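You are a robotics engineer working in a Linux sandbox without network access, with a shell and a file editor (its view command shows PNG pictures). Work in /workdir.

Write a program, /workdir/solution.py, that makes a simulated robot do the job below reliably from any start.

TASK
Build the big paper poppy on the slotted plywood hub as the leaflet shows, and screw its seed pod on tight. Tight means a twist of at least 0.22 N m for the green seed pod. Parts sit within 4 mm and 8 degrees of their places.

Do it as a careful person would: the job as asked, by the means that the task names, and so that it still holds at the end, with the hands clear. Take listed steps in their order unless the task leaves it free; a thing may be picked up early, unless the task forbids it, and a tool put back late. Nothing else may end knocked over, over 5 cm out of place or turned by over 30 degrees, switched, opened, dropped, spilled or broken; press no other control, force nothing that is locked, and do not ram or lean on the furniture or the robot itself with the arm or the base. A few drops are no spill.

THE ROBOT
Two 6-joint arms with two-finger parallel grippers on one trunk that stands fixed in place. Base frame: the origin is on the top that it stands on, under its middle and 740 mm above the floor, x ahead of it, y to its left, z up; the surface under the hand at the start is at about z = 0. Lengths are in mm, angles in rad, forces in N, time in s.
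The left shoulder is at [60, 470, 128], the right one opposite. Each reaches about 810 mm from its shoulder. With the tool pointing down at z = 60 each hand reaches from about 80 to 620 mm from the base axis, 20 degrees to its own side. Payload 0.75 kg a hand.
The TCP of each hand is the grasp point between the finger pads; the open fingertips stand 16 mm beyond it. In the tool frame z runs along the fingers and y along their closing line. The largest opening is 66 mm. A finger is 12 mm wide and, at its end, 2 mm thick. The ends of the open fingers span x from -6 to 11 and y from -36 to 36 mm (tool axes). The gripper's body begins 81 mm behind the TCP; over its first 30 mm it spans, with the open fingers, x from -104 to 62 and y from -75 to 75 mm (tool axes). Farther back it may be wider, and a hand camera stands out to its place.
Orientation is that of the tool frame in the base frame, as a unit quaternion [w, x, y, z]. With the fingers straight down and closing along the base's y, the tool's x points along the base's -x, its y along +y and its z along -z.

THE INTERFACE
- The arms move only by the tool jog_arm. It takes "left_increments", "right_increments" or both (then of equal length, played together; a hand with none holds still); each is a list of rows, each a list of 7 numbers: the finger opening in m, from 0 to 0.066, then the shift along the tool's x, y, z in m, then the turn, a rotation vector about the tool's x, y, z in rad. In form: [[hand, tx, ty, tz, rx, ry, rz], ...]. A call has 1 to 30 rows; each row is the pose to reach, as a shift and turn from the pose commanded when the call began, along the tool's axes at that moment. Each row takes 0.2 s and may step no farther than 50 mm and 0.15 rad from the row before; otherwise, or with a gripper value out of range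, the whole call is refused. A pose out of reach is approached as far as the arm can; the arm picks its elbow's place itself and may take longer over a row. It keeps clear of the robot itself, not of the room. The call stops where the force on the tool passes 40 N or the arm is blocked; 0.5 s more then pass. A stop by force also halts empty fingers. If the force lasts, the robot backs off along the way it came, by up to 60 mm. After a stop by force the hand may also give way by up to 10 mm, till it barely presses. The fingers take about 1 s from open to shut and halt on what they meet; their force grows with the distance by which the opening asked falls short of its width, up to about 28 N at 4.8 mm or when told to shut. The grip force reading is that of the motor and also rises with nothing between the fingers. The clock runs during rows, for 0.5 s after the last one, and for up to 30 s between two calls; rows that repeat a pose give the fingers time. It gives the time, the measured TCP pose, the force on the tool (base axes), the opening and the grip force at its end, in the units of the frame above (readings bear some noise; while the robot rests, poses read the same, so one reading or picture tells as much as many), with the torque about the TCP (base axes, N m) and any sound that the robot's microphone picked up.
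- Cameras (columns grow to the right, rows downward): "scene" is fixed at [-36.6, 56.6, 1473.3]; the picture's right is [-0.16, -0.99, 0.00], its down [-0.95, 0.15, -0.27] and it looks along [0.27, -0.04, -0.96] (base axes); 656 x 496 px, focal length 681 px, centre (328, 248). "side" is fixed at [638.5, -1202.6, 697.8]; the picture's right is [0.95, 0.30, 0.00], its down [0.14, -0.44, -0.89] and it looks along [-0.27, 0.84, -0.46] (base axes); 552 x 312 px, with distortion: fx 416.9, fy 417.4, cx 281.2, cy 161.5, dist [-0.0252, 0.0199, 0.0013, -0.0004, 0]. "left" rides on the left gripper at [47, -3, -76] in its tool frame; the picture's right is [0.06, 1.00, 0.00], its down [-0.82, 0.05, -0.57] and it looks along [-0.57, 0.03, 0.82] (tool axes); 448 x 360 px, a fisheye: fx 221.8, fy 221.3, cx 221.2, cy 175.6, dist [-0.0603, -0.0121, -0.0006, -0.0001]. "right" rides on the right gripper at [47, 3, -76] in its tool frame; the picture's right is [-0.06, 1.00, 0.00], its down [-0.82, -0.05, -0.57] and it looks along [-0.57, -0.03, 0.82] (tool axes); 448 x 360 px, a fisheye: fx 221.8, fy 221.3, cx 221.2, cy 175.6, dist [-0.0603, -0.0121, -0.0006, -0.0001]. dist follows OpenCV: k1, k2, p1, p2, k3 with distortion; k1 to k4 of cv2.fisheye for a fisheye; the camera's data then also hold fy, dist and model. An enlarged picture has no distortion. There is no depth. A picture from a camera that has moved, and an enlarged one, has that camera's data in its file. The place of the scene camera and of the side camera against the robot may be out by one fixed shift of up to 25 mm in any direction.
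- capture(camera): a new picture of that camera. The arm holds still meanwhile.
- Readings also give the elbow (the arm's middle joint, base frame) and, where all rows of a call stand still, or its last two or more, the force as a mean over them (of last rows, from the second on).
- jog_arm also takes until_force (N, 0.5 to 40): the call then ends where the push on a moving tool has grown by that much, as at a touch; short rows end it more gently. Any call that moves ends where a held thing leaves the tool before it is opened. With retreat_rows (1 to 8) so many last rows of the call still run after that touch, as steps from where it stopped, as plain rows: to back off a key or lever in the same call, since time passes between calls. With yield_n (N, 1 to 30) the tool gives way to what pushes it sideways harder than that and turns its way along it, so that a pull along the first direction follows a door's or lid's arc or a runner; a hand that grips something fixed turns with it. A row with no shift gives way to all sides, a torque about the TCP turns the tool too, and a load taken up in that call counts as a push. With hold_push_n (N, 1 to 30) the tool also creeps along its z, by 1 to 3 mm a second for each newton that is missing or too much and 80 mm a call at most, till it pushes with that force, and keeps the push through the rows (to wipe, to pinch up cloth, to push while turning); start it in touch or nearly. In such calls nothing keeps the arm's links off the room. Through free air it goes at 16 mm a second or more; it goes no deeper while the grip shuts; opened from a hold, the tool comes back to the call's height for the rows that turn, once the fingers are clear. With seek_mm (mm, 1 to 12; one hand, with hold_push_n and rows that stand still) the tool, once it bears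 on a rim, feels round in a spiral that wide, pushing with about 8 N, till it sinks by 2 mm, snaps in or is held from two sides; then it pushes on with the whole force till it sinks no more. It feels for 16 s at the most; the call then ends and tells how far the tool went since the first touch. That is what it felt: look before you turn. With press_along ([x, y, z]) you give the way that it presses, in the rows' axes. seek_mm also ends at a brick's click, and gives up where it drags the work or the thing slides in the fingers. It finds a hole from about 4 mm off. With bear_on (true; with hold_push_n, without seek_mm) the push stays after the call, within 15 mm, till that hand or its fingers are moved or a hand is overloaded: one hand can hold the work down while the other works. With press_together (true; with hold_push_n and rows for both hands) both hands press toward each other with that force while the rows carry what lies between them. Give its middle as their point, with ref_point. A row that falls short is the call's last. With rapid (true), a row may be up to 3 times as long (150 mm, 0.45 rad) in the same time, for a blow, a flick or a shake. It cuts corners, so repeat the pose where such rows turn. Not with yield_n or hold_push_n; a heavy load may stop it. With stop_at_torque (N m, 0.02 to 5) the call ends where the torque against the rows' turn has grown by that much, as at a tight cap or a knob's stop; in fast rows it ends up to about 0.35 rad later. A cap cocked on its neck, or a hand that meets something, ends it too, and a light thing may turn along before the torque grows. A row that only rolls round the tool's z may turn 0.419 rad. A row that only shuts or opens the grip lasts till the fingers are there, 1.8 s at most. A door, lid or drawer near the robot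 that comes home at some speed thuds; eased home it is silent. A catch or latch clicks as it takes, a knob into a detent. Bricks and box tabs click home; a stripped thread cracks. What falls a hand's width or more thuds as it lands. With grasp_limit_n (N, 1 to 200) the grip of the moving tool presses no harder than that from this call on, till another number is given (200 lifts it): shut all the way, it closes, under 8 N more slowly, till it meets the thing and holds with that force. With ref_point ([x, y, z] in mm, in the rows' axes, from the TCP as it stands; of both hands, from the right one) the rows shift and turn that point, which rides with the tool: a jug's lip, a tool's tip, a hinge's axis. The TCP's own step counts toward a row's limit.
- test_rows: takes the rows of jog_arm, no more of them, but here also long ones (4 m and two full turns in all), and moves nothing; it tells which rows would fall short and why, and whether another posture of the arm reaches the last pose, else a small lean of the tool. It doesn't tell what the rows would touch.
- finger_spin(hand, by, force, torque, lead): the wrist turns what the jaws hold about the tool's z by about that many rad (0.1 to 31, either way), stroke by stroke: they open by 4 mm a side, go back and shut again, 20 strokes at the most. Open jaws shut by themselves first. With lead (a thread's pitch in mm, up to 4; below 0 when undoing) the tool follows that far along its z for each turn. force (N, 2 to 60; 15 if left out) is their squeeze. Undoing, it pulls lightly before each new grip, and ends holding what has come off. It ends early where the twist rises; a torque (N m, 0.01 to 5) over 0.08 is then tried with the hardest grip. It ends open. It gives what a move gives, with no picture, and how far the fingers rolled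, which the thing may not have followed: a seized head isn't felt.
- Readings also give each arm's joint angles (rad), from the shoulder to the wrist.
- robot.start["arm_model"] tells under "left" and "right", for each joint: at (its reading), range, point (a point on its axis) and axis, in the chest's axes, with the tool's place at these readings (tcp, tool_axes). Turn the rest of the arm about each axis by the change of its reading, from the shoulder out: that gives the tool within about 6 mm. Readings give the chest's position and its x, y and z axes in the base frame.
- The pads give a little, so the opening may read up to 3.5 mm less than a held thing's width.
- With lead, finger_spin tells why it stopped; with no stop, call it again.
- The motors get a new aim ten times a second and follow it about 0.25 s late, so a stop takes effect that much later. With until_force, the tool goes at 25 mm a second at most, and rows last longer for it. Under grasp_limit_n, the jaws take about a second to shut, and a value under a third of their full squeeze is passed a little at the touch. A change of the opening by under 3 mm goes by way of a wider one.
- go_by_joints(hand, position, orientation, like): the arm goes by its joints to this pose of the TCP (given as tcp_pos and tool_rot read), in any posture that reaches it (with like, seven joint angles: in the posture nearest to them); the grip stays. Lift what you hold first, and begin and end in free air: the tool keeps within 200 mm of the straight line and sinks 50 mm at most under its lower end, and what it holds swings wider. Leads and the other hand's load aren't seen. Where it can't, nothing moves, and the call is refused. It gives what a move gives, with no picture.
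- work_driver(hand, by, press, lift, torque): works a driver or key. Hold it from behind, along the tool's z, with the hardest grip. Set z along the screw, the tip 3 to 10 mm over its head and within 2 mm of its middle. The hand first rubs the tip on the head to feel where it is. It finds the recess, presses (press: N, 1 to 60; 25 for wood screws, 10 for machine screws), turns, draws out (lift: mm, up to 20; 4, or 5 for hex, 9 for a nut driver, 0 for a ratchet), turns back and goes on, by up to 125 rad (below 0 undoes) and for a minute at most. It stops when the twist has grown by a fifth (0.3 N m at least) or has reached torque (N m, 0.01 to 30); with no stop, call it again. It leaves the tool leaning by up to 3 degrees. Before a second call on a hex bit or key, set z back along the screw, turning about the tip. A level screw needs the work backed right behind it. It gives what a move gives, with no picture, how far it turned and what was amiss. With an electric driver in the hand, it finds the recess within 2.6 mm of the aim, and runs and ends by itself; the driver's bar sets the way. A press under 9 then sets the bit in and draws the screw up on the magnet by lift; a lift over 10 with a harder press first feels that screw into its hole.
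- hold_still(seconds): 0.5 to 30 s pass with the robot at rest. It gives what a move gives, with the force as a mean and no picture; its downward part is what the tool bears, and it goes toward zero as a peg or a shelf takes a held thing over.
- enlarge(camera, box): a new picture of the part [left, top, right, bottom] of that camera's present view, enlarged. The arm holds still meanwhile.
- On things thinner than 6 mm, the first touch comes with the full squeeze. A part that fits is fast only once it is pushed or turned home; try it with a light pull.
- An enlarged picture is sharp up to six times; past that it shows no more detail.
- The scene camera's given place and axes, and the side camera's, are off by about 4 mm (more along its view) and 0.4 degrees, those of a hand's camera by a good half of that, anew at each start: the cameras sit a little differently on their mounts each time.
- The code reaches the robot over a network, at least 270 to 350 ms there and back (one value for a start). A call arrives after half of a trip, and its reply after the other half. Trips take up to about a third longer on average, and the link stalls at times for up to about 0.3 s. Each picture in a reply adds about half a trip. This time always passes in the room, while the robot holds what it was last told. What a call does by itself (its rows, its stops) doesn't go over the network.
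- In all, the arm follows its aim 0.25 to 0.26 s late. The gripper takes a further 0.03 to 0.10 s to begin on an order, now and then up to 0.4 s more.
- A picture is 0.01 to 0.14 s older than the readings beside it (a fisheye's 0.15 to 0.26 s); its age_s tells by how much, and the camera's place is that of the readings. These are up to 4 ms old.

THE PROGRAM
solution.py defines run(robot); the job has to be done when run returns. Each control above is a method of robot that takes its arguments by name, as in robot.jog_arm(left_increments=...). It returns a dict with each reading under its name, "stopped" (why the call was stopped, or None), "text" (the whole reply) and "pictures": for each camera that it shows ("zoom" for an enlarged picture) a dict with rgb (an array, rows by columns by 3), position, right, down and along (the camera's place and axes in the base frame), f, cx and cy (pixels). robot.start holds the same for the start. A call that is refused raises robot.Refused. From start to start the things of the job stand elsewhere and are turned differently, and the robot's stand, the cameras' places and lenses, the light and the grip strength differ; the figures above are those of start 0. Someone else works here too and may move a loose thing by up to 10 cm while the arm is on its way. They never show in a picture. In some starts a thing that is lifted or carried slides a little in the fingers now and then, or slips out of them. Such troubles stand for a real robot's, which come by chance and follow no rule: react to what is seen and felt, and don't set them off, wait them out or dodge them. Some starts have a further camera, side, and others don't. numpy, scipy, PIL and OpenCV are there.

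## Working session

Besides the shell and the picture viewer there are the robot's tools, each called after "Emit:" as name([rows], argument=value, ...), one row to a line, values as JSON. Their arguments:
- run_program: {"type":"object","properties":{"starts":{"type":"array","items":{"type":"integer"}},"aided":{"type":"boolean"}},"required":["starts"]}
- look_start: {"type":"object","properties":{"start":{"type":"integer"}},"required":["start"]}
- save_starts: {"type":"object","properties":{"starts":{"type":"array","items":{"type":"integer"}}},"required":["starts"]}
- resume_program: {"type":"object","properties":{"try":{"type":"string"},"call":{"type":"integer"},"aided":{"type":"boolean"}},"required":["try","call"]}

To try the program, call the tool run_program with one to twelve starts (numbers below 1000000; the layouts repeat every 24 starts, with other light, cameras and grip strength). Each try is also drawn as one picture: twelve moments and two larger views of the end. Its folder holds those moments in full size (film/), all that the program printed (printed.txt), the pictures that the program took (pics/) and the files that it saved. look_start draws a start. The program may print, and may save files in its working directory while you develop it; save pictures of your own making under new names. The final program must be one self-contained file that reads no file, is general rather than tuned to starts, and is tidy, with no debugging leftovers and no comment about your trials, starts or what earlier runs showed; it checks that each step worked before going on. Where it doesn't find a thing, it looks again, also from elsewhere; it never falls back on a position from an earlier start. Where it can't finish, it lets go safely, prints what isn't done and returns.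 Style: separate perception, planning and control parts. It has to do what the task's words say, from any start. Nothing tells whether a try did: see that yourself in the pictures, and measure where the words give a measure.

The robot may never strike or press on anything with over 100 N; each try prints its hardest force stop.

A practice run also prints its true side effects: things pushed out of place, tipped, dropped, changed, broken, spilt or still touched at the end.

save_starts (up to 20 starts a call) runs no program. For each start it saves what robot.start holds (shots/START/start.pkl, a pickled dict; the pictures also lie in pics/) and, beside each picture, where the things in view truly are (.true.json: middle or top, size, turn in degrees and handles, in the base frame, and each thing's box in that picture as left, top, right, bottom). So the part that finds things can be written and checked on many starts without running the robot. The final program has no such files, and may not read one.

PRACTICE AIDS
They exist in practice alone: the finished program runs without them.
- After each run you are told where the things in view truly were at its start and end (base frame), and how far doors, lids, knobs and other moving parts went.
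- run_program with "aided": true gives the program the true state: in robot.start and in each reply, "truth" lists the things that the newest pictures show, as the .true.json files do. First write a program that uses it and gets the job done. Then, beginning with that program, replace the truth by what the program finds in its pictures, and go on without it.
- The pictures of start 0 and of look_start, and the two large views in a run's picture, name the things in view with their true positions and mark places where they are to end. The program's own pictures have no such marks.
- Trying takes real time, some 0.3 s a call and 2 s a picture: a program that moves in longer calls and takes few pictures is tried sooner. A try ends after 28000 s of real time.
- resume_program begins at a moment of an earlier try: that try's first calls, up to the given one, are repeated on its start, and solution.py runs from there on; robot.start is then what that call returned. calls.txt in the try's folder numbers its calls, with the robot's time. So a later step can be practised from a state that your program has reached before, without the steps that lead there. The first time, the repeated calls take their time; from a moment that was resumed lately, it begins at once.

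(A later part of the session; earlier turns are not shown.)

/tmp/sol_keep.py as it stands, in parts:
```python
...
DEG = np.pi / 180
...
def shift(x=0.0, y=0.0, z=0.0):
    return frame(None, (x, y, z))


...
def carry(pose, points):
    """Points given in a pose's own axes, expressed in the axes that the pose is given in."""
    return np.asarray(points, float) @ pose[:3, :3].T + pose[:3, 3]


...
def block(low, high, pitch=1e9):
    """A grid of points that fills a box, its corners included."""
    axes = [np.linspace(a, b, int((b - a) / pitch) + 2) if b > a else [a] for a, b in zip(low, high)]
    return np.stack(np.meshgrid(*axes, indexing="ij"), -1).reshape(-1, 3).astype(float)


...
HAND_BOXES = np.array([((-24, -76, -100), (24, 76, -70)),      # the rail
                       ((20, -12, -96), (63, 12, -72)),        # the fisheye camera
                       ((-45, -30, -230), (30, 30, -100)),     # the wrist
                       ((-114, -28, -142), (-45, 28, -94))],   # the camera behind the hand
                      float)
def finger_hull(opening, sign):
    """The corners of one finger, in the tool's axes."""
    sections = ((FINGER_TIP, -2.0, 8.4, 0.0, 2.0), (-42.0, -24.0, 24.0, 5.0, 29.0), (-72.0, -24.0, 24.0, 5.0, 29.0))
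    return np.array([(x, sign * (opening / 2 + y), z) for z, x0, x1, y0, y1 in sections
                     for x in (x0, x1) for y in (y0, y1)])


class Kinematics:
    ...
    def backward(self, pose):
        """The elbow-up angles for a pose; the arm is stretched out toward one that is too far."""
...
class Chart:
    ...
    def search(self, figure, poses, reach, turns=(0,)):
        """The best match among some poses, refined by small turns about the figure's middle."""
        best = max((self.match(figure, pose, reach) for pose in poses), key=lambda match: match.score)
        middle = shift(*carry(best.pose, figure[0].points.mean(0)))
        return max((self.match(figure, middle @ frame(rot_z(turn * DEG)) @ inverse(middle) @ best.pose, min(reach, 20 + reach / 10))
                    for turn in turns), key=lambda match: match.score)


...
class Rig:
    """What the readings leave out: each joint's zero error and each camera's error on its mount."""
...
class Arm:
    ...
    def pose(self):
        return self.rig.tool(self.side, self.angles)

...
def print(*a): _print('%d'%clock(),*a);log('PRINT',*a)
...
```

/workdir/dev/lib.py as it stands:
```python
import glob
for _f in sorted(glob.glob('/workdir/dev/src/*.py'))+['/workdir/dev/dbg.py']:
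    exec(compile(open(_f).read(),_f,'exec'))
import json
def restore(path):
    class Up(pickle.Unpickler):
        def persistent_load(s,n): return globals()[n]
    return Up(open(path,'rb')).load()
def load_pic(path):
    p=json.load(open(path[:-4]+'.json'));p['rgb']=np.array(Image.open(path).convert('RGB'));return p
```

```bash
cd /workdir/dev; cat > a_map.py <<'E'
from lib import *
import re
m=pickle.load(open('/workdir/runs/025_start0/map.pkl','rb'))
st=pickle.load(open('/workdir/shots/0/start.pkl','rb'));rig=Rig(st)
rows=[]
for side,b,roll,lean,zz,poses,t in m:
    k=re.search(r'\(row (\d+): ([^;]*); short by ([\d.]+) mm',t)
    if not k: rows.append((side,b,roll,lean,zz,None,t[:60],0));continue
    i=int(k[1])-1;r=np.linspace(350,60,30)[i]+float(k[3])
    kin=rig.arms[side];pose=poses[i].copy();o=np.array([np.cos(b),np.sin(b),0]);pose[:3,3]+=o*float(k[3])
    a=kin.backward(pose)
    rows.append((side,b,roll,lean,zz,r,k[2],pose,a))
from collections import Counter
print(Counter(r[6] for r in rows))
for r in sorted([r for r in rows if r[5]],key=lambda r:r[2])[::5]:
    print(r[0][0],r[1],'roll %.2f lean %.0f z %.0f -> r %.0f'%(r[2],r[3]/DEG,r[4],r[5]),r[6][-12:],r[8].round(2))
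pickle.dump(rows,open('maprows.pkl','wb'))
print(rig.arms['right'].low,rig.arms['right'].high)
E
python3 a_map.py; cd ../runs; grep -n -i "reach\|body" 024_start0/log.txt 024_start3/log.txt 024_start7/log.txt | cut -c1-330 | head
```

```text
Counter({"the arm would meet the robot's body": 280})
r -1.2 roll -2.80 lean 4 z 46 -> r 140 robot's body [-1.23 -0.5   2.69  0.02  1.01 -2.84]
r 0 roll -2.74 lean 31 z 29 -> r 134 robot's body [-0.18 -0.06  2.51  0.13  1.23 -2.99]
r -1.2 roll -2.69 lean 3 z 60 -> r 141 robot's body [-1.23 -0.55  2.67  0.02  1.07 -2.74]
r 0 roll -2.62 lean 25 z 32 -> r 141 robot's body [-0.19 -0.15  2.55  0.15  1.16 -2.9 ]
l -1.0 roll -2.52 lean 31 z 33 -> r 128 robot's body [-1.28 -0.11  2.55  0.19  1.23 -2.91]
r 0 roll -2.45 lean 10 z 36 -> r 161 robot's body [-0.12 -0.3   2.61  0.12  1.   -2.64]
r 0 roll -2.33 lean 16 z 38 -> r 162 robot's body [-0.2  -0.25  2.56  0.18  1.07 -2.64]
r 0 roll -2.31 lean 42 z 34 -> r 147 robot's body [-0.4   0.06  2.44  0.3   1.33 -2.88]
l -1.0 roll -2.20 lean 19 z 35 -> r 152 robot's body [-1.27 -0.25  2.6   0.23  1.07 -2.61]
r -1.2 roll -2.14 lean 23 z 29 -> r 155 robot's body [-1.53 -0.17  2.58  0.29  1.08 -2.64]
r -1.2 roll -2.04 lean 3 z 54 -> r 158 robot's body [-1.26 -0.48  2.64  0.05  1.   -2.13]
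r 0 roll -1.89 lean 23 z 49 -> r 164 robot's body [-0.38 -0.26  2.56  0.34  1.13 -2.46]
l -1.0 roll -1.78 lean 9 z 65 -> r 163 robot's body [-1.18 -0.46  2.6   0.17  1.07 -2.04]
r -1.2 roll -1.56 lean -7 z 26 -> r 168 robot's body [-1.07 -0.36  2.68 -0.15  0.84 -1.32]
r 0 roll -1.35 lean 7 z 55 -> r 169 robot's body [-0.15 -0.47  2.64  0.16  0.97 -1.59]
r 0 roll -1.14 lean 45 z 35 -> r 208 robot's body [-0.71 -0.07  2.66  0.9   1.04 -2.51]
l -1.0 roll -0.96 lean 33 z 70 -> r 174 robot's body [-1.68 -0.52  2.73  0.67  1.08 -2.01]
l -1.0 roll -0.90 lean 29 z 55 -> r 187 robot's body [-1.53 -0.47  2.74  0.65  0.91 -1.84]
l -1.0 roll -0.86 lean 10 z 43 -> r 181 robot's body [-1.17 -0.45  2.68  0.21  0.83 -1.17]
r 0 roll -0.81 lean 6 z 21 -> r 175 robot's body [-0.1  -0.37  2.72  0.13  0.73 -1.01]
r 1.5 roll -0.77 lean 12 z 79 -> r 154 robot's body [ 1.26 -0.7   2.69  0.21  1.04 -1.1 ]
r 0 roll -0.70 lean 44 z 49 -> r 190 robot's body [-0.82 -0.41  2.87  1.02  0.95 -2.27]
r 1.5 roll -0.62 lean 42 z 38 -> r 207 robot's body [ 0.83 -0.36  2.88  1.16  0.78 -2.22]
r 0 roll -0.45 lean 7 z 32 -> r 165 robot's body [-0.08 -0.49  2.75  0.09  0.77 -0.59]
r 0 roll -0.37 lean 35 z 51 -> r 207 robot's body [-0.39 -0.59  2.87  0.83  0.56 -1.41]
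r -1.2 roll -0.34 lean 44 z 26 -> r 209 robot's body [-1.74 -0.4   3.01  1.6   0.57 -2.33]
r 0 roll -0.31 lean 32 z 45 -> r 208 robot's body [-0.3  -0.58  2.87  0.73  0.48 -1.21]
r 0 roll -0.24 lean 38 z 48 -> r 211 robot's body [-0.31 -0.62  2.93  0.95  0.41 -1.36]
l -1.0 roll -0.10 lean -3 z 32 -> r 141 robot's body [-0.99 -0.45  2.72 -0.01  0.93 -0.08]
l -1.0 roll 0.03 lean 14 z 74 -> r 128 robot's body [-0.98 -0.95  2.8  -0.02  1.04  0.06]
r 1.5 roll 0.09 lean 22 z 43 -> r 184 robot's body [ 1.56 -0.65  2.85 -0.11  0.57  0.23]
l -1.0 roll 0.20 lean 28 z 29 -> r 208 robot's body [-0.84 -0.5   2.87 -0.49  0.36  0.79]
l -1.0 roll 0.32 lean 28 z 30 -> r 208 robot's body [-0.75 -0.48  2.86 -0.67  0.42  1.14]
l -1.0 roll 0.37 lean -13 z 73 -> r 124 robot's body [-1.1  -0.5   2.6   0.06  1.26  0.25]
r 0 roll 0.45 lean 9 z 74 -> r 146 robot's body [ 0.11 -0.73  2.71 -0.1   1.03  0.61]
r 1.5 roll 0.56 lean -2 z 66 -> r 138 robot's body [ 1.47 -0.59  2.67  0.02  1.1   0.52]
r -1.2 roll 0.65 lean -8 z 71 -> r 141 robot's body [-1.3  -0.52  2.61  0.07  1.16  0.52]
r 0 roll 0.70 lean -13 z 78 -> r 149 robot's body [-0.16 -0.43  2.54  0.12  1.23  0.49]
r 1.5 roll 0.75 lean 43 z 26 -> r 214 robot's body [ 2.17 -0.2   2.82 -1.17  0.81  2.4 ]
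r 0 roll 0.92 lean 3 z 34 -> r 175 robot's body [ 0.04 -0.39  2.66 -0.05  0.84  1.  ]
r 0 roll 0.98 lean 2 z 30 -> r 175 robot's body [ 0.03 -0.37  2.66 -0.03  0.83  1.03]
l -1.0 roll 1.04 lean -1 z 52 -> r 164 robot's body [-1.02 -0.46  2.64  0.02  0.97  1.01]
r 1.5 roll 1.16 lean 28 z 57 -> r 183 robot's body [ 2.02 -0.39  2.67 -0.57  1.01  2.04]
l -1.0 roll 1.39 lean 15 z 25 -> r 180 robot's body [-0.71 -0.3   2.67 -0.35  0.84  1.92]
r -1.2 roll 1.75 lean 14 z 44 -> r 163 robot's body [-0.93 -0.37  2.63 -0.26  1.    2.17]
r 1.5 roll 2.00 lean 9 z 43 -> r 169 robot's body [ 1.65 -0.35  2.61 -0.16  0.98  2.25]
r 1.5 roll 2.05 lean -14 z 21 -> r 189 robot's body [ 1.24 -0.31  2.69  0.37  0.74  1.52]
r 1.5 roll 2.11 lean 30 z 62 -> r 155 robot's body [ 1.9  -0.2   2.5  -0.32  1.29  2.66]
r -1.2 roll 2.17 lean 9 z 33 -> r 168 robot's body [-1.06 -0.31  2.62 -0.14  0.94  2.4 ]
l -1.0 roll 2.27 lean -1 z 58 -> r 166 robot's body [-1.01 -0.48  2.63  0.01  0.99  2.26]
l -1.0 roll 2.35 lean 38 z 80 -> r 150 robot's body [-0.65 -0.12  2.4  -0.26  1.48  2.81]
l -1.0 roll 2.46 lean 6 z 33 -> r 166 robot's body [-0.93 -0.33  2.63 -0.07  0.93  2.58]
r -1.2 roll 2.53 lean 39 z 26 -> r 137 robot's body [-0.91  0.05  2.46 -0.21  1.29  2.95]
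r 1.5 roll 2.61 lean 1 z 54 -> r 153 robot's body [ 1.51 -0.51  2.66 -0.01  1.    2.63]
r -1.2 roll 2.68 lean 28 z 56 -> r 134 robot's body [-1.01 -0.2   2.5  -0.13  1.31  2.93]
r 0 roll 2.72 lean -13 z 65 -> r 150 robot's body [-0.17 -0.75  2.76  0.16  0.94  2.47]
[-3.05 -1.82  0.03 -3.05 -1.83 -3.05] [3.05 1.22 3.11 3.05 2.2  3.05]
024_start0/log.txt:216: 621    robot: None right hand out of reach, approached as far as the arm can: row 4 (row 4: the arm would meet the robot's body; short by 4.0 mm and 0.0 rad)
024_start0/log.txt:217: 623    robot: None right hand out of reach, approached as far as the arm can: row 5 (row 5: the arm would meet the robot's body; short by 5.0 mm and 0.0 rad)
024_start0/log.txt:218: 625    robot: None right hand out of reach, approached as far as the arm can: row 5 (row 5: the arm would meet the robot's body; short by 4.0 mm and 0.0 rad)
024_start0/log.txt:219: 626    robot: None right hand out of reach, approached as far as the arm can: row 5 (row 5: the arm would meet the robot's body; short by 4.0 mm and 0.0 rad)
024_start0/log.txt:220: 628    robot: None right hand out of reach, approached as far as the arm can: row 5 (row 5: the arm would meet the robot's body; short by 5.0 mm and 0.0 rad)
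024_start0/log.txt:222: 630    robot: None right hand out of reach, approached as far as the arm can: row 1 (row 1: the arm would meet the robot's body; short by 4.0 mm and 0.0 rad)
024_start0/log.txt:279: 756    robot: None right hand out of reach, approached as far as the arm can: row 4 (row 4: the arm would meet the robot's body; short by 6.0 mm and 0.0 rad)
024_start0/log.txt:280: 758    robot: None right hand out of reach, approached as far as the arm can: row 5 (row 5: the arm would meet the robot's body; short by 5.0 mm and 0.0 rad)
024_start0/log.txt:281: 759    robot: None right hand out of reach, approached as far as the arm can: row 5 (row 5: the arm would meet the robot's body; short by 4.0 mm and 0.0 rad)
024_start0/log.txt:282: 761    robot: None right hand out of reach, approached as far as the arm can: row 5 (row 5: the arm would meet the robot's body; short by 7.0 mm and 0.0 rad)
```

```bash
cd /workdir/dev; cat > a_map2.py <<'E'
from lib import *
rows=pickle.load(open('maprows.pkl','rb'))
st=pickle.load(open('/workdir/shots/0/start.pkl','rb'));rig=Rig(st)
parts={'rail':block(*HAND_BOXES[0],8),'fish':block(*HAND_BOXES[1],8),'wrist':block(*HAND_BOXES[2],8),'d405':block(*HAND_BOXES[3],8),'fing':np.r_[finger_hull(30,1),finger_hull(30,-1)]}
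for r in sorted(rows,key=lambda r:abs(r[2]))[::4]:
    side,b,roll,lean,zz,rad,_,pose,a=r;kin=rig.arms[side]
    out=[]
    for n,p in parts.items():
        q=carry(pose,p)-kin.shoulder*(1,1,0);d=np.hypot(q[:,0],q[:,1]);i=d.argmin()
        out.append('%s %3.0f@%3.0f'%(n,d[i],q[i,2]))
    print('roll %5.2f lean %3.0f z %2.0f r %3.0f'%(roll,lean/DEG,zz,rad),*out,'j',a[1:3].round(2),a[4].round(2),sep=' | ')
E
python3 a_map2.py
```

```text
roll -0.01 lean  23 z 42 r 185 | rail 123@124 | fish  89@105 | wrist  66@241 | d405 170@190 | fing 135@ 99 | j | [-0.66  2.86] | 0.54
roll  0.06 lean   8 z 52 r 131 | rail  93@147 | fish  55@138 | wrist  68@275 | d405 155@199 | fing  97@120 | j | [-0.76  2.81] | 0.96
roll  0.09 lean  22 z 43 r 184 | rail 123@126 | fish  89@108 | wrist  68@244 | d405 171@191 | fing 134@100 | j | [-0.65  2.85] | 0.57
roll  0.12 lean  31 z 78 r 148 | rail  74@150 | fish  44@127 | wrist   4@258 | d405 111@222 | fing  89@126 | j | [-1.14  2.91] | 0.88
roll -0.16 lean  -5 z 26 r 143 | rail 123@ 98 | fish  85@103 | wrist 119@129 | d405 194@116 | fing 121@ 70 | j | [-0.4   2.71] | 0.91
roll -0.22 lean -12 z 68 r 130 | rail 118@141 | fish  82@152 | wrist 119@172 | d405 191@150 | fing 113@114 | j | [-0.47  2.6 ] | 1.22
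roll -0.26 lean  17 z 74 r 138 | rail  81@162 | fish  51@147 | wrist  37@285 | d405 135@223 | fing  90@135 | j | [-0.92  2.81] | 0.99
roll -0.31 lean   5 z 73 r 140 | rail 100@170 | fish  69@163 | wrist  84@299 | d405 166@218 | fing 103@142 | j | [-0.71  2.7 ] | 1.07
roll -0.32 lean  16 z 62 r 149 | rail  90@151 | fish  65@136 | wrist  51@274 | d405 146@211 | fing  98@124 | j | [-0.8   2.81] | 0.9
roll -0.34 lean  44 z 26 r 209 | rail 110@ 81 | fish 103@ 51 | wrist  43@170 | d405 137@159 | fing 132@ 61 | j | [-0.4   3.01] | 0.57
roll  0.36 lean -10 z 23 r 141 | rail 120@ 96 | fish  90@105 | wrist 121@127 | d405 194@108 | fing 116@ 69 | j | [-0.33  2.68] | 0.96
roll -0.37 lean   7 z 54 r 148 | rail 102@151 | fish  76@142 | wrist  84@279 | d405 168@201 | fing 106@123 | j | [-0.65  2.74] | 0.94
roll -0.39 lean -10 z 45 r 142 | rail 120@119 | fish  93@128 | wrist 122@149 | d405 194@130 | fing 116@ 91 | j | [-0.39  2.63] | 1.08
roll  0.43 lean  21 z 54 r 165 | rail  93@140 | fish  80@122 | wrist  56@259 | d405 148@203 | fing 105@113 | j | [-0.72  2.82] | 0.79
roll -0.46 lean  12 z 44 r 169 | rail 107@137 | fish  94@124 | wrist  86@262 | d405 172@192 | fing 117@109 | j | [-0.57  2.76] | 0.79
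roll -0.52 lean  41 z 57 r 196 | rail  89@116 | fish 104@ 88 | wrist  68@205 | d405 131@193 | fing 117@ 95 | j | [-0.58  2.9 ] | 0.81
roll  0.60 lean  13 z 67 r 152 | rail  81@159 | fish  85@147 | wrist  72@285 | d405 150@215 | fing  96@132 | j | [-0.71  2.74] | 0.97
roll -0.62 lean  42 z 38 r 207 | rail  95@ 96 | fish 123@ 67 | wrist  90@177 | d405 141@174 | fing 128@ 75 | j | [-0.36  2.88] | 0.78
roll  0.65 lean  -8 z 71 r 141 | rail  98@143 | fish  94@151 | wrist 111@174 | d405 179@158 | fing 103@116 | j | [-0.52  2.61] | 1.16
roll  0.68 lean  37 z 29 r 205 | rail  96@ 95 | fish 128@ 69 | wrist  99@190 | d405 150@170 | fing 129@ 73 | j | [-0.34  2.84] | 0.72
roll  0.70 lean  40 z 60 r 183 | rail  71@122 | fish 110@ 94 | wrist  88@193 | d405 123@198 | fing 106@100 | j | [-0.54  2.85] | 0.97
roll -0.72 lean -15 z 35 r 161 | rail 120@109 | fish 123@121 | wrist 140@139 | d405 204@114 | fing 125@ 82 | j | [-0.25  2.57] | 1.04
roll  0.75 lean  43 z 26 r 214 | rail 100@ 84 | fish 142@ 54 | wrist 117@185 | d405 151@161 | fing 136@ 63 | j | [-0.2   2.82] | 0.81
roll -0.78 lean  21 z 62 r 172 | rail  78@147 | fish 113@129 | wrist  92@265 | d405 146@211 | fing 107@120 | j | [-0.61  2.74] | 0.91
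roll -0.81 lean   6 z 21 r 175 | rail 100@118 | fish 124@109 | wrist 117@246 | d405 179@167 | fing 121@ 90 | j | [-0.37  2.72] | 0.73
roll  0.84 lean  17 z 40 r 181 | rail  90@128 | fish 127@112 | wrist 107@250 | d405 162@188 | fing 119@101 | j | [-0.47  2.74] | 0.78
roll -0.87 lean  21 z 49 r 183 | rail  87@133 | fish 130@115 | wrist 110@252 | d405 155@197 | fing 118@107 | j | [-0.49  2.73] | 0.84
roll -0.90 lean  29 z 55 r 187 | rail  85@131 | fish 135@109 | wrist 116@253 | d405 147@201 | fing 119@107 | j | [-0.47  2.74] | 0.91
roll -0.94 lean  28 z 20 r 199 | rail  98@ 98 | fish 150@ 76 | wrist 131@211 | d405 161@167 | fing 132@ 73 | j | [-0.27  2.75] | 0.74
roll -0.96 lean   7 z 60 r 167 | rail  85@156 | fish 126@147 | wrist 113@284 | d405 164@206 | fing 112@128 | j | [-0.53  2.66] | 0.96
roll  0.98 lean   2 z 30 r 175 | rail  99@130 | fish 137@125 | wrist 130@260 | d405 182@174 | fing 124@102 | j | [-0.37  2.66] | 0.83
roll  1.02 lean   2 z 51 r 165 | rail  88@151 | fish 130@146 | wrist 121@281 | d405 170@195 | fing 114@123 | j | [-0.48  2.65] | 0.95
roll  1.06 lean  27 z 40 r 184 | rail  88@118 | fish 149@ 75 | wrist 131@149 | d405 148@187 | fing 122@ 93 | j | [-0.37  2.72] | 0.89
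roll  1.11 lean   5 z 29 r 175 | rail  92@126 | fish 145@119 | wrist 130@255 | d405 169@174 | fing 122@ 98 | j | [-0.38  2.68] | 0.81
roll  1.16 lean  28 z 57 r 183 | rail  92@134 | fish 156@121 | wrist 138@244 | d405 148@203 | fing 125@109 | j | [-0.39  2.67] | 1.01
roll  1.26 lean   8 z 34 r 176 | rail  93@129 | fish 155@123 | wrist 137@250 | d405 160@181 | fing 125@101 | j | [-0.38  2.67] | 0.84
roll -1.35 lean   7 z 55 r 169 | rail  89@151 | fish 153@135 | wrist 135@228 | d405 151@202 | fing 121@124 | j | [-0.47  2.64] | 0.97
roll  1.44 lean   4 z 59 r 169 | rail  92@128 | fish 156@130 | wrist 138@158 | d405 151@204 | fing 124@100 | j | [-0.47  2.62] | 0.99
roll  1.56 lean  37 z 79 r 159 | rail  86@149 | fish 158@124 | wrist 131@186 | d405 131@195 | fing 115@127 | j | [-0.29  2.57] | 1.33
roll  1.66 lean  45 z 41 r 167 | rail 102@108 | fish 174@ 79 | wrist 146@144 | d405 138@188 | fing 125@ 88 | j | [-0.02  2.54] | 1.26
roll -1.78 lean   9 z 65 r 163 | rail  86@138 | fish 161@133 | wrist 130@171 | d405 132@193 | fing 117@110 | j | [-0.46  2.6 ] | 1.07
roll -1.82 lean   5 z 61 r 163 | rail  85@133 | fish 160@131 | wrist 128@164 | d405 130@207 | fing 116@105 | j | [-0.48  2.62] | 1.03
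roll -1.90 lean   6 z 26 r 175 | rail  98@ 98 | fish 175@ 95 | wrist 137@130 | d405 138@133 | fing 127@ 70 | j | [-0.31  2.64] | 0.86
roll  2.00 lean  -8 z 79 r 159 | rail  74@174 | fish 151@176 | wrist 114@286 | d405 116@171 | fing 106@147 | j | [-0.6   2.63] | 1.08
roll -2.02 lean   4 z 77 r 145 | rail  70@149 | fish 148@148 | wrist 104@180 | d405 103@176 | fing  96@121 | j | [-0.59  2.62] | 1.14
roll -2.05 lean  14 z 20 r 165 | rail  99@ 94 | fish 176@ 85 | wrist 130@128 | d405 118@151 | fing 120@ 67 | j | [-0.23  2.63] | 0.92
roll  2.10 lean  34 z 31 r 158 | rail 116@103 | fish 185@ 80 | wrist 145@139 | d405 115@173 | fing 125@ 80 | j | [-0.04  2.5 ] | 1.21
roll  2.12 lean  15 z 63 r 157 | rail  96@137 | fish 171@128 | wrist 122@171 | d405 106@202 | fing 114@110 | j | [-0.39  2.57] | 1.15
roll -2.14 lean  22 z 43 r 151 | rail  99@117 | fish 171@102 | wrist 124@153 | d405 100@173 | fing 112@ 91 | j | [-0.25  2.58] | 1.14
roll  2.15 lean  16 z 45 r 162 | rail 104@119 | fish 178@108 | wrist 129@153 | d405 108@167 | fing 120@ 92 | j | [-0.29  2.57] | 1.08
roll -2.20 lean  19 z 35 r 152 | rail 101@109 | fish 172@ 96 | wrist 122@144 | d405  96@161 | fing 113@ 82 | j | [-0.25  2.6 ] | 1.07
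roll -2.24 lean -14 z 76 r 158 | rail  70@167 | fish 146@174 | wrist  94@281 | d405  96@155 | fing  98@140 | j | [-0.65  2.68] | 1.04
roll -2.27 lean  31 z 47 r 142 | rail 112@120 | fish 175@ 98 | wrist 131@156 | d405  92@187 | fing 113@ 96 | j | [-0.15  2.52] | 1.27
roll  2.29 lean  10 z 42 r 168 | rail 111@115 | fish 183@110 | wrist 127@149 | d405 100@154 | fing 125@ 88 | j | [-0.32  2.59] | 1.01
roll -2.32 lean   4 z 70 r 141 | rail  82@141 | fish 152@140 | wrist  93@173 | d405  75@219 | fing  96@114 | j | [-0.57  2.64] | 1.13
roll  2.33 lean  -8 z 58 r 164 | rail  87@153 | fish 160@156 | wrist  96@279 | d405  91@150 | fing 109@126 | j | [-0.56  2.69] | 0.94
roll -2.41 lean  27 z 47 r 144 | rail 119@121 | fish 179@102 | wrist 130@157 | d405  83@183 | fing 117@ 96 | j | [-0.18  2.52] | 1.24
roll  2.44 lean  -5 z 28 r 173 | rail 105@125 | fish 174@125 | wrist 105@253 | d405  84@158 | fing 122@ 97 | j | [-0.41  2.71] | 0.77
roll  2.47 lean -14 z 79 r 151 | rail  73@170 | fish 141@177 | wrist  67@291 | d405  66@146 | fing  92@143 | j | [-0.74  2.71] | 1.04
roll -2.49 lean   9 z 76 r 146 | rail 104@149 | fish 166@144 | wrist 105@182 | d405  63@187 | fing 108@121 | j | [-0.49  2.58] | 1.19
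roll -2.52 lean   3 z 63 r 140 | rail  93@134 | fish 154@134 | wrist  90@165 | d405  53@162 | fing  99@106 | j | [-0.57  2.67] | 1.08
roll -2.58 lean  41 z 40 r 140 | rail 146@108 | fish 191@ 81 | wrist 156@145 | d405 104@185 | fing 121@ 29 | j | [0.04 2.43] | 1.37
roll  2.61 lean  25 z 32 r 142 | rail 130@105 | fish 181@ 88 | wrist 131@141 | d405  74@165 | fing 122@ 80 | j | [-0.14  2.54] | 1.16
roll -2.62 lean  25 z 32 r 141 | rail 130@106 | fish 180@ 90 | wrist 129@142 | d405  72@165 | fing 121@ 81 | j | [-0.15  2.55] | 1.16
roll  2.67 lean  21 z 64 r 137 | rail 125@138 | fish 174@124 | wrist 121@174 | d405  61@193 | fing 116@112 | j | [-0.31  2.53] | 1.28
roll  2.69 lean   9 z 54 r 142 | rail 116@127 | fish 167@122 | wrist 105@160 | d405  46@165 | fing 112@ 99 | j | [-0.44  2.62] | 1.11
roll -2.70 lean -10 z 62 r 143 | rail  88@156 | fish 141@160 | wrist  53@280 | d405  33@134 | fing  94@128 | j | [-0.74  2.76] | 0.97
roll -2.72 lean   9 z 21 r 142 | rail 118@ 94 | fish 168@ 89 | wrist 105@127 | d405  44@133 | fing 114@ 67 | j | [-0.32  2.68] | 0.94
roll -2.75 lean  43 z 61 r 126 | rail 147@129 | fish 184@100 | wrist 153@165 | d405 100@208 | fing 109@ 51 | j | [-0.01  2.42] | 1.48
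roll -2.77 lean  26 z 36 r 125 | rail 125@110 | fish 169@ 92 | wrist 120@146 | d405  57@170 | fing 111@ 23 | j | [-0.19  2.57] | 1.2
```

```bash
cd /workdir/dev; cat > a_map3.py <<'E'
from lib import *
rows=pickle.load(open('maprows.pkl','rb'))
st=pickle.load(open('/workdir/shots/0/start.pkl','rb'));rig=Rig(st)
Ps=[];
for side,b,roll,lean,zz,rad,_,pose,a in rows:
    q=shift(*-rig.arms[side].shoulder*(1,1,0))@pose;Ps.append(q)
Ps=np.array(Ps)
def f(v):
    x0,y0,z0,h,R=v
    c=np.einsum('nij,ni->nj',Ps[:,:3,:3],np.array([0,0,h])-Ps[:,:3,3])
    d=c-np.c_[np.full(len(c),x0),np.clip(c[:,1],-y0,y0),np.full(len(c),z0)]
    return np.linalg.norm(d,axis=1)-R
r=least_squares(f,[0,40,-80,50,130],loss='soft_l1',f_scale=3);e=f(r.x);print(r.x,e.std(),np.percentile(e,[0,5,25,50,75,95,100]))
for i in np.argsort(-e)[:25]: print(rows[i][2].round(2),round(rows[i][3]/DEG),round(rows[i][4]),round(rows[i][5]),e[i].round(1),rows[i][8].round(2))
E
python3 a_map3.py; cd ../runs; grep -n "PLAN\|Setback\|inspected" 024_start0/log.txt | cut -c1-220 | tail -22
```

```text
[ -1.22  31.04 -53.75  25.79 160.96] 7.079212403908353 [-13.72  -9.41  -3.85  -0.01   4.39  12.48  26.31]
335: 871 PLAN right small [80.4 -250.2 1.6 | yaw -123.8 tilt 41.2]->1 [219.1 -25.9 3.7 | yaw 91.1 tilt 0.0] cost 2.7 lean 20
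336: 879 PRINT Setback: a small petal isn't where it was.
339: 889 PLAN right small [77.0 -249.3 3.9 | yaw -123.0 tilt 41.0]->1 [219.1 -25.9 3.7 | yaw 91.1 tilt 0.0] cost 2.8 lean 4
341: 899   inspected [80.8 -249.7 2.3 | yaw -124.8 tilt 40.9] T[83.4 -250.6 3.3 | yaw -123.0 tilt 41.0]
342: 899 PLAN right small [80.8 -249.7 2.3 | yaw -124.8 tilt 40.9]->1 [219.1 -25.9 3.7 | yaw 91.1 tilt 0.0] cost 3.2 lean 12
352: 916 PRINT Setback: the fingers have landed on something.
355: 930 PLAN right small [80.4 -250.6 2.1 | yaw -123.7 tilt 41.3]->1 [219.1 -25.9 3.7 | yaw 91.1 tilt 0.0] cost 3.3 lean 4
357: 941   inspected [80.8 -250.9 2.0 | yaw -123.6 tilt 41.1] T[83.4 -250.6 3.3 | yaw -123.0 tilt 41.0]
358: 941 PLAN right small [80.8 -250.9 2.0 | yaw -123.6 tilt 41.1]->1 [219.1 -25.9 3.7 | yaw 91.1 tilt 0.0] cost 3.3 lean 4
370: 953 PRINT Setback: the fingers have landed on something.
375: 967 PLAN right small [80.3 -250.5 1.6 | yaw -123.6 tilt 41.2]->1 [219.1 -25.9 3.7 | yaw 91.1 tilt 0.0] cost 4.0 lean 20
376: 973 PRINT Setback: a small petal isn't where it was.
379: 982 PLAN right small [77.0 -249.3 3.9 | yaw -123.0 tilt 41.0]->1 [219.1 -25.9 3.7 | yaw 91.1 tilt 0.0] cost 4.1 lean 4
381: 993   inspected [80.7 -250.0 1.8 | yaw -124.0 tilt 41.1] T[83.4 -250.6 3.3 | yaw -123.0 tilt 41.0]
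382: 993 PLAN right small [80.7 -250.0 1.8 | yaw -124.0 tilt 41.1]->1 [219.1 -25.9 3.7 | yaw 91.1 tilt 0.0] cost 4.3 lean 12
392:1009 PRINT Setback: the fingers have landed on something.
395:1023 PLAN right small [80.5 -250.4 2.0 | yaw -123.6 tilt 41.2]->1 [219.1 -25.9 3.7 | yaw 91.1 tilt 0.0] cost 4.6 lean 4
397:1033   inspected [80.9 -251.3 2.1 | yaw -123.6 tilt 41.2] T[83.4 -250.6 3.3 | yaw -123.0 tilt 41.0]
398:1033 PLAN right small [80.9 -251.3 2.1 | yaw -123.6 tilt 41.2]->1 [219.1 -25.9 3.7 | yaw 91.1 tilt 0.0] cost 4.6 lean 4
410:1046 PRINT Setback: the fingers have landed on something.
415:1059 PLAN right small [80.4 -250.4 1.1 | yaw -123.5 tilt 41.0]->1 [219.1 -25.9 3.7 | yaw 91.1 tilt 0.0] cost 5.2 lean 20
416:1066 PRINT Setback: a small petal isn't where it was.Traceback (most recent call last):
  File "/workdir/dev/a_map3.py", line 14, in <module>
    for i in np.argsort(-e)[:25]: print(rows[i][2].round(2),round(rows[i][3]/DEG),round(rows[i][4]),round(rows[i][5]),e[i].round(1),rows[i][8].round(2))
                                        ^^^^^^^^^^^^^^^^
AttributeError: 'float' object has no attribute 'round'
```

```bash
cd /workdir/dev; cat >> a_map3.py <<'E'
E
sed -i '$d' a_map3.py; cat >> a_map3.py <<'E'
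A=np.array([r[8] for r in rows])
for i in np.argsort(-e)[:16]: print('%.2f %.0f %.0f %.0f %.1f'%(rows[i][2],rows[i][3]/DEG,rows[i][4],rows[i][5],e[i]),rows[i][8].round(2))
def g(v):
    n=len(v)//5;out=[]
    for k in range(n):
        out.append(f(v[5*k:5*k+5]))
    return np.min(out,0)
best=None
rs=np.random.RandomState(0)
for t in range(30):
    x0=np.r_[[0,40,-80,50,130]+rs.randn(5)*20,[0,20,-60,0,170]+rs.randn(5)*20]
    r=least_squares(g,x0,loss='soft_l1',f_scale=3)
    if best is None or r.cost<best.cost: best=r
e=g(best.x);print(best.x.round(1),e.std(),np.percentile(e,[0,5,25,50,75,95,100]))
for i in np.argsort(-e)[:10]: print('%.2f %.0f %.0f %.0f %.1f'%(rows[i][2],rows[i][3]/DEG,rows[i][4],rows[i][5],e[i]),rows[i][8].round(2))
E
python3 a_map3.py
```

```text
[ -1.22  31.04 -53.75  25.79 160.96] 7.079212403908353 [-13.72  -9.41  -3.85  -0.01   4.39  12.48  26.31]
0.20 28 29 208 26.3 [-0.84 -0.5   2.87 -0.49  0.36  0.79]
-0.24 38 48 211 24.7 [-0.31 -0.62  2.93  0.95  0.41 -1.36]
-0.31 32 45 208 24.2 [-0.3  -0.58  2.87  0.73  0.48 -1.21]
2.35 38 80 150 23.7 [-0.65 -0.12  2.4  -0.26  1.48  2.81]
0.37 44 57 214 22.8 [-0.47 -0.58  2.93 -1.19  0.62  1.86]
0.32 28 30 208 22.8 [-0.75 -0.48  2.86 -0.67  0.42  1.14]
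-0.37 35 51 207 22.0 [-0.39 -0.59  2.87  0.83  0.56 -1.41]
-0.09 32 34 201 19.7 [-1.3  -0.61  2.94  0.39  0.28 -0.54]
-0.01 23 42 185 16.6 [-0.01 -0.66  2.86  0.02  0.54 -0.04]
0.09 22 43 184 16.3 [ 1.56 -0.65  2.85 -0.11  0.57  0.23]
0.70 -13 78 149 15.7 [-0.16 -0.43  2.54  0.12  1.23  0.49]
2.37 25 78 145 15.5 [-0.92 -0.29  2.48 -0.21  1.36  2.74]
-0.95 -15 76 156 14.0 [-0.78 -0.41  2.54 -0.18  1.21 -0.65]
2.48 23 72 143 12.5 [ 0.23 -0.3   2.5  -0.17  1.31  2.78]
-0.68 -9 78 147 12.5 [ 1.61 -0.49  2.57 -0.09  1.2  -0.53]
-0.34 38 51 199 12.1 [ 1.03 -0.66  2.93  0.95  0.58 -1.55]
[  0.8  28.4 -70.3  -0.1 177.4  -1.4  34.8 -30.7  42.4 141.5] 5.354114558795514 [-15.11  -8.19  -3.52   0.06   3.3    8.84  16.27]
-0.31 32 45 208 16.3 [-0.3  -0.58  2.87  0.73  0.48 -1.21]
0.20 28 29 208 16.1 [-0.84 -0.5   2.87 -0.49  0.36  0.79]
-0.37 35 51 207 15.1 [-0.39 -0.59  2.87  0.83  0.56 -1.41]
-0.24 38 48 211 14.8 [-0.31 -0.62  2.93  0.95  0.41 -1.36]
2.35 38 80 150 14.3 [-0.65 -0.12  2.4  -0.26  1.48  2.81]
0.37 44 57 214 13.5 [-0.47 -0.58  2.93 -1.19  0.62  1.86]
0.32 28 30 208 13.3 [-0.75 -0.48  2.86 -0.67  0.42  1.14]
0.09 22 43 184 12.0 [ 1.56 -0.65  2.85 -0.11  0.57  0.23]
-0.01 23 42 185 11.7 [-0.01 -0.66  2.86  0.02  0.54 -0.04]
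-0.86 10 43 181 10.8 [-1.17 -0.45  2.68  0.21  0.83 -1.17]
```

```bash
cd /workdir/dev; cat src/20_vision.py
```

```text
# ======================================================================================
# Perception: pictures, outlines of the parts, finding them, and the rig's calibration
# ======================================================================================

def camera_pose(picture):
    left, _, right = np.linalg.svd(np.c_[picture["right"], picture["down"], picture["along"]])
    return frame(left @ right, picture["position"])


class View:
    """A picture with the best estimate of its camera's pose; a hand's also has the arm's angles and tool."""

    def __init__(self, picture, pose, gains, angles=None, tool=None):
        self.rgb = cv2.GaussianBlur(np.asarray(picture["rgb"], np.float32), (0, 0), 0.6) * gains
        self.size = np.array(self.rgb.shape[1::-1])
        self.focal = np.array([picture["f"], picture.get("fy", picture["f"])], float)
        self.centre = np.array([picture["cx"], picture["cy"]], float) - 0.5
        self.fisheye = np.array(picture["dist"], float) if picture.get("model") == "fisheye" else None
        self.pose, self.angles, self.tool, self.glare = pose, angles, tool, 248 * gains[0]
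        self.covered = np.zeros(self.rgb.shape[:2], np.uint8)

    def project(self, points):
        local = (np.asarray(points, float) - self.pose[:3, 3]) @ self.pose[:3, :3]
        if self.fisheye is None:
            return self.centre + self.focal * local[..., :2] / np.maximum(local[..., 2:], 1.0)
        radius = np.maximum(np.linalg.norm(local[..., :2], axis=-1, keepdims=True), 1e-9)
        angle = np.minimum(np.arctan2(radius, local[..., 2:]), 1.6)
        bent = angle * (1 + sum(k * angle ** (2 * n + 2) for n, k in enumerate(self.fisheye)))
        return self.centre + self.focal * local[..., :2] * bent / radius

    def scale(self, point):
        """Pixels per mm at a point."""
        return self.focal[0] / np.linalg.norm(point - self.pose[:3, 3])

    def colours(self, pixels, image=None):
        pixels = np.asarray(pixels, np.float32)
        return cv2.remap(self.rgb if image is None else image, pixels[..., 0], pixels[..., 1],
                         cv2.INTER_LINEAR, borderMode=cv2.BORDER_REPLICATE)

    def shows(self, pixels, covered=None):
        inside = ((pixels >= 2) & (pixels <= self.size - 3)).all(-1)
        at = np.clip(np.rint(pixels), 0, self.size - 1).astype(int)
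        return inside & ((self.covered if covered is None else covered)[at[..., 1], at[..., 0]] == 0)

    def paint(self, mask, points, convex=True, grow=0):
        """Fill the projected outline of some points into a mask."""
        pixels = np.clip(np.rint(self.project(points)), -8000, 8000).astype(np.int32)
        polygon = cv2.convexHull(pixels) if convex else pixels
        cv2.fillPoly(mask, [polygon], 1)
        if grow >= 1:
            cv2.polylines(mask, [polygon], True, 1, int(2 * grow) + 1)
        return mask

    def cover(self, points, convex=True, margin=1.0):
        """Note that something stands in the way here."""
        self.paint(self.covered, points, convex, margin * self.scale(np.mean(points, 0)))


# An outline is a set of marks on a part's edges. Each has a place, the edge's direction, a direction
# into the part, the feature that is higher inside than outside, and how exactly the shape is known.
Marks = namedtuple("Marks", "points along inward feature spread")
Fit = namedtuple("Fit", "pose share count firmness")
DARK, RED, WOOD, LIGHT, GREEN = range(5)


def features(rgb):
    red, green, blue = rgb[..., 0], rgb[..., 1], rgb[..., 2]
    return np.stack([-np.maximum(red, green), red - green, red - blue, (red + green + blue) / 3,
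                     np.clip(np.minimum(green - blue, 1.5 * green - 1.25 * red), 0, None)], -1)


def marks(points, along, inward, feature, spread, keep=slice(None)):
    count = len(points)
    whole = (points, np.broadcast_to(along, (count, 3)), np.broadcast_to(inward, (count, 3)),
             np.broadcast_to(feature, count), np.broadcast_to(spread, count))
    return Marks(*(column[keep] for column in whole))


def joined(parts):
    return Marks(*(np.concatenate(column) for column in zip(*parts)))


def placed(pose, mark):
    return mark._replace(points=carry(pose, mark.points), along=mark.along @ pose[:3, :3].T, inward=mark.inward @ pose[:3, :3].T)


def circle_marks(radius, height, feature, spread, count=48, hole=False, keep=None):
    points = circle(radius, height, count)
    outward = circle(1.0, 0.0, count)
    return marks(points, np.cross(UP, outward), outward if hole else -outward, feature, spread,
                 slice(None) if keep is None else keep(points, outward))


def inside_polygon(points, polygon):
    a, b = polygon[:, None], np.roll(polygon, 1, 0)[:, None]
    spans = (a[..., 1] > points[:, 1]) != (b[..., 1] > points[:, 1])
    crossing = a[..., 0] + (points[:, 1] - a[..., 1]) * (b[..., 0] - a[..., 0]) / (b[..., 1] - a[..., 1] + 1e-12)
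    return (spans & (points[:, 0] < crossing)).sum(0) % 2 == 1


def seen_from(eye, points):
    """Points as an eye sees them that looks at the frame's origin."""
    ahead = unit(-eye)
    right = unit(np.cross(ahead, (0.13, 0.99, 0.05) if abs(ahead[1]) < 0.8 else (0.99, 0.13, 0.05)))
    rays = points - eye
    return np.c_[rays @ right, rays @ np.cross(ahead, right)] / np.maximum(rays @ ahead, 1.0)[:, None]


def peg_marks(eye):
    """The silhouette of the peg, a box with rounded edges."""
    middle, half = np.array([0, 0, PEG_HEIGHT / 2]), np.r_[PEG_HALF, PEG_HEIGHT / 2] - PEG_BEVEL
    axes, parts = np.eye(3), []
    for run, one, two in ((0, 1, 2), (1, 0, 2), (2, 0, 1)):
        for first, second in ((1, 1), (1, -1), (-1, 1), (-1, -1)):
            foot = middle + first * half[one] * axes[one] + second * half[two] * axes[two]
            if (first * (eye - foot)[one] > 0) != (second * (eye - foot)[two] > 0):
                outward = unit(np.cross(axes[run], eye - foot))
                outward *= np.sign(outward @ (first * axes[one] + second * axes[two]))
                steps = np.linspace(-0.88, 0.88, int(half[run] * 1.2)) * half[run]
                parts.append(marks(foot + PEG_BEVEL * outward + np.outer(steps, axes[run]),
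                                   axes[run], -outward, DARK, 0.08))
    return joined(parts)


def petal_outline(kind):
    blade = BLADES[kind]
    along = np.r_[np.linspace(0.05, 0.19, 6), np.linspace(0.32, 0.97, 18)]
    edge, run = blade.side(along), unit(blade.side(along, 1))
    inward = unit((blade.spine(along) - edge) * (1.6, 1, 1.6))
    sides = [marks(edge * flip, run * flip, inward * flip, np.where(along < 0.25, DARK, RED), 0.45)
             for flip in ((1, 1, 1), (1, -1, 1))]
    across = np.linspace(0.03, 0.97, 24)
    rim = marks(blade.rim(across), unit(blade.rim(across, 1)), unit(blade.root - blade.rim(across)), RED, 2.0)
    paper = joined(sides + [rim])

    def outline(eye):
        peg = peg_marks(eye)
        corners = cv2.convexHull(seen_from(eye, PEG_CORNERS * (1.2, 1.15, 1)).astype(np.float32))[:, 0]
        clear_peg = ~inside_polygon(seen_from(eye, peg.points - peg.inward), seen_from(eye, blade.border))
        clear_paper = ~inside_polygon(seen_from(eye, paper.points), corners)
        return joined([marks(*peg, clear_peg), marks(*paper, clear_paper)])
    return outline


def slot_marks(slot):
    steps, parts = np.linspace(-0.8, 0.8, 7), []
    for run, across in ((0, 1), (1, 0)):
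        for sign in (1, -1):
            points = np.full((len(steps), 3), HUB_TOP - SLOT_FLOOR)
            points[:, run], points[:, across] = steps * SLOT_HALF[run], sign * SLOT_HALF[across]
            parts.append(marks(carry(slot, points), slot[:3, run], -sign * slot[:3, across], DARK, 0.06))
    return joined(parts)


def silhouette(eye, profile, feature, spread, count=72):
    """The outer edge of a round body, given by the radii at some heights."""
    rings = joined([circle_marks(radius, height, feature, spread, count) for radius, height in profile])
    return marks(*rings, cv2.convexHull(seen_from(eye, rings.points).astype(np.float32) * 1000, returnPoints=False)[:, 0])


def unhidden(eye, mark, fitted, own=None):
    """The marks, in the hub's frame, that neither the hub's post nor what is fitted to it stands in front of."""
    bodies = [(drum(BOSS_RADIUS, HUB_TOP, BOSS_TOP), True), (drum(STUD_RADIUS, BOSS_TOP, STUD_TOP, 12), True)] * (own not in ("ring", "pod", "post"))
    for place in set(fitted) - {own}:
        kind, pose = RESTING[place]
        if kind in BLADES and own not in ("ring", "pod", "post"):
            bodies += [(carry(pose, PEG_CORNERS.clip((-9, -9, HUB_TOP - SLOT_FLOOR), 99)), True)]
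            bodies += [(carry(pose, BLADES[kind].border * (1, 1.08, 1)), False)] * (kind == "small" or own not in SLOTS_FOR["small"])
        elif kind not in BLADES and own != "pod" and (kind, own) != ("ring", "post"):
            bodies += [(carry(pose, drum(RING_RADIUS + 2, 0, RING_TOP) if kind == "ring" else drum(POD_RADIUS, 0, POD_TOP)), True)]
    beside, hidden = seen_from(eye, mark.points - 0.7 * mark.inward), np.zeros(len(mark.points), bool)
    for points, convex in bodies:
        polygon = seen_from(eye, points)
        hidden |= inside_polygon(beside, cv2.convexHull(polygon.astype(np.float32))[:, 0] if convex else polygon)
    return marks(*mark, ~hidden)


def flower_outline(fitted):
    """The hub's slots and rim, and the pegs that stand in it."""
    slots = joined([slot_marks(slot) for slot in SLOTS])

    def outline(eye):
        def faces_eye(points, outward):
            return ((eye - points) * outward).sum(1) > 0
        rim = [circle_marks(HUB_RADIUS, HUB_TOP, WOOD, 0.25, 90, keep=lambda *ring: ~faces_eye(*ring)),
               circle_marks(HUB_RADIUS, 0.2, WOOD, 0.4, 90, keep=faces_eye)]
        parts = [unhidden(eye, joined([slots] + rim), fitted)]
        for slot in set(fitted) & set(range(8)):
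            petal = fitted_outline(slot, fitted)(carry(inverse(RESTING[slot][1]), eye))
            peg = marks(*petal._replace(spread=petal.spread + 0.35), np.abs(petal.points[:, :2]).max(1) < PEG_HALF[1] + 0.1)
            parts.append(placed(RESTING[slot][1], peg))
        return joined(parts)
    return outline


def fitted_outline(place, fitted):
    """What shows of a part in its place on the flower, in the part's own frame."""
    kind, pose = RESTING[place]

    def outline(eye):
        mark = OUTLINES[kind](eye)
        if kind in BLADES:
            mark = marks(*mark, mark.points[:, 2] > HUB_TOP - SLOT_FLOOR + 1)
        return placed(inverse(pose), unhidden(carry(pose, eye), placed(pose, mark), fitted, place))
    return outline


def ring_outline(eye):
    def near_side(points, outward):
        return (unit((eye - points) * (1, 1, 0)) * outward).sum(1) * np.linalg.norm(eye[:2]) > 0.2 * eye[2]
    return joined([circle_marks(RING_HOLE, RING_TOP, LIGHT, 0.1, 32, hole=True),
                   circle_marks(RING_CORE, RING_TOP, LIGHT, 0.15, 64),
                   circle_marks(RING_RADIUS, 0.0, DARK, 0.2, 90, keep=near_side)])


def pod_outline(eye):
    return silhouette(eye, POD_PROFILE, GREEN, 0.25)


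def fingertip_outline(opening):
    front, back, outer, inner = np.array([(8.4, 0, 16), (-1.9, 0, 16), (12.0, 10, -4), (-8.7, 1.8, -4)]) + (0, opening / 2, 0)
    parts = [marks((first + np.outer(np.linspace(0.12, 0.9, count), last - first)) * flip,
                   unit(last - first) * flip, np.multiply(inward, flip), DARK, 0.15)
             for first, last, count, inward in ((front, outer, 12, (-1, 0, -0.3)), (front, back, 4, (0, 1, -0.3)),
                                                (back, inner, 12, (0, 1, 0)))
             for flip in ((1, 1, 1), (1, -1, 1))]
    return lambda eye: joined(parts)


OUTLINES = {"large": petal_outline("large"), "small": petal_outline("small"), "ring": ring_outline, "pod": pod_outline}


def edges_near(view, pose, outline, reach):
    """Look along each mark's normal, up to reach mm either way, for the edge that belongs to it.

    Gives, for the marks in view, the edge's offset and the mark's spread in pixels, whether an edge
    was found at all, and how the offset changes with a nudge of the pose.
    """
    every = outline(carry(inverse(pose), view.pose[:3, 3]))
    mark = marks(*every, view.shows(view.project(carry(pose, every.points))))
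    if len(mark.points) < 8:
        return None
    places = carry(pose, mark.points)
    pixels = view.project(places)
    slopes = np.stack([view.project(places + 0.1 * pose[:3, axis]) - pixels for axis in range(3)], -1) * 10
    along = unit(np.einsum("nij,nj->ni", slopes, mark.along))
    normal = along[:, ::-1] * (1, -1)
    normal *= np.where(np.einsum("ni,nij,nj->n", normal, slopes, mark.inward) > 0, -1, 1)[:, None]
    pull = np.einsum("ni,nij->nj", normal, slopes)
    scale = np.linalg.norm(pull, axis=1)
    spread = np.hypot(0.3, mark.spread * scale)
    step = np.maximum(np.maximum(reach * scale, 2.2 * spread), 3.0) / 12
    width = np.maximum(step, 0.8)
    offsets = np.arange(-12, 13) * step[:, None]
    drop = 0
    for aside in (-1.0, 0.0, 1.0):
        line = (pixels + aside * width[:, None] * along)[:, None] + offsets[..., None] * normal[:, None]
        gap = (width[:, None] * normal)[:, None]
        change = features(view.colours(line - gap)) - features(view.colours(line + gap))
        drop = drop + np.take_along_axis(change, mark.feature[:, None, None], 2)[..., 0] / 3
    best = (drop * np.exp(-0.5 * (np.arange(-12, 13) / 11) ** 2))[:, 1:-1].argmax(1) + 1
    rows = np.arange(len(best))
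    before, peak, after = drop[rows, best - 1], drop[rows, best], drop[rows, best + 1]
    fine = np.clip(0.5 * (after - before) / np.maximum(2 * peak - before - after, 1e-3), -1, 1)
    found = peak > np.where(mark.feature == LIGHT, 3.0, 7.0)
    return (best - 12 + fine) * step, spread, found, np.c_[np.cross(mark.points, pull), pull], scale


def align(view, outline, pose, doubt, reaches, anchor=None):
    """Pull an outline onto a picture's edges.

    doubt gives how far the true pose may lie from anchor: three turns and three shifts in the part's
    own axes, or the matrix that weighs them.
    """
    anchor = pose if anchor is None else anchor
    prior = np.diag(1 / np.square(doubt)) if np.ndim(doubt) == 1 else doubt
    for reach in reaches:
        edges = edges_near(view, pose, outline, reach)
        if edges is None:
            return Fit(pose, 0.0, 0, prior)
        offset, spread, found, rates, scale = edges
        loose = np.hypot(spread, max(reach - reaches[-1], 0) * scale / 3)
        drift, step = difference(anchor, pose), np.zeros(6)
        for softness in (3.0, 2.0, 1.5, 1.5):
            weight = found / (1 + ((offset - rates @ step) / (softness * loose)) ** 2) ** 2 / loose ** 2
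            firmness = rates.T @ (rates * weight[:, None]) + prior
            step = np.linalg.solve(firmness, rates.T @ (weight * offset) - prior @ drift)
        pose = pose @ nudge(step)
    agrees = found & (np.abs(offset - rates @ step) < 2.2 * spread)
    return Fit(pose, float(agrees.mean()), int(agrees.sum()), firmness)
```

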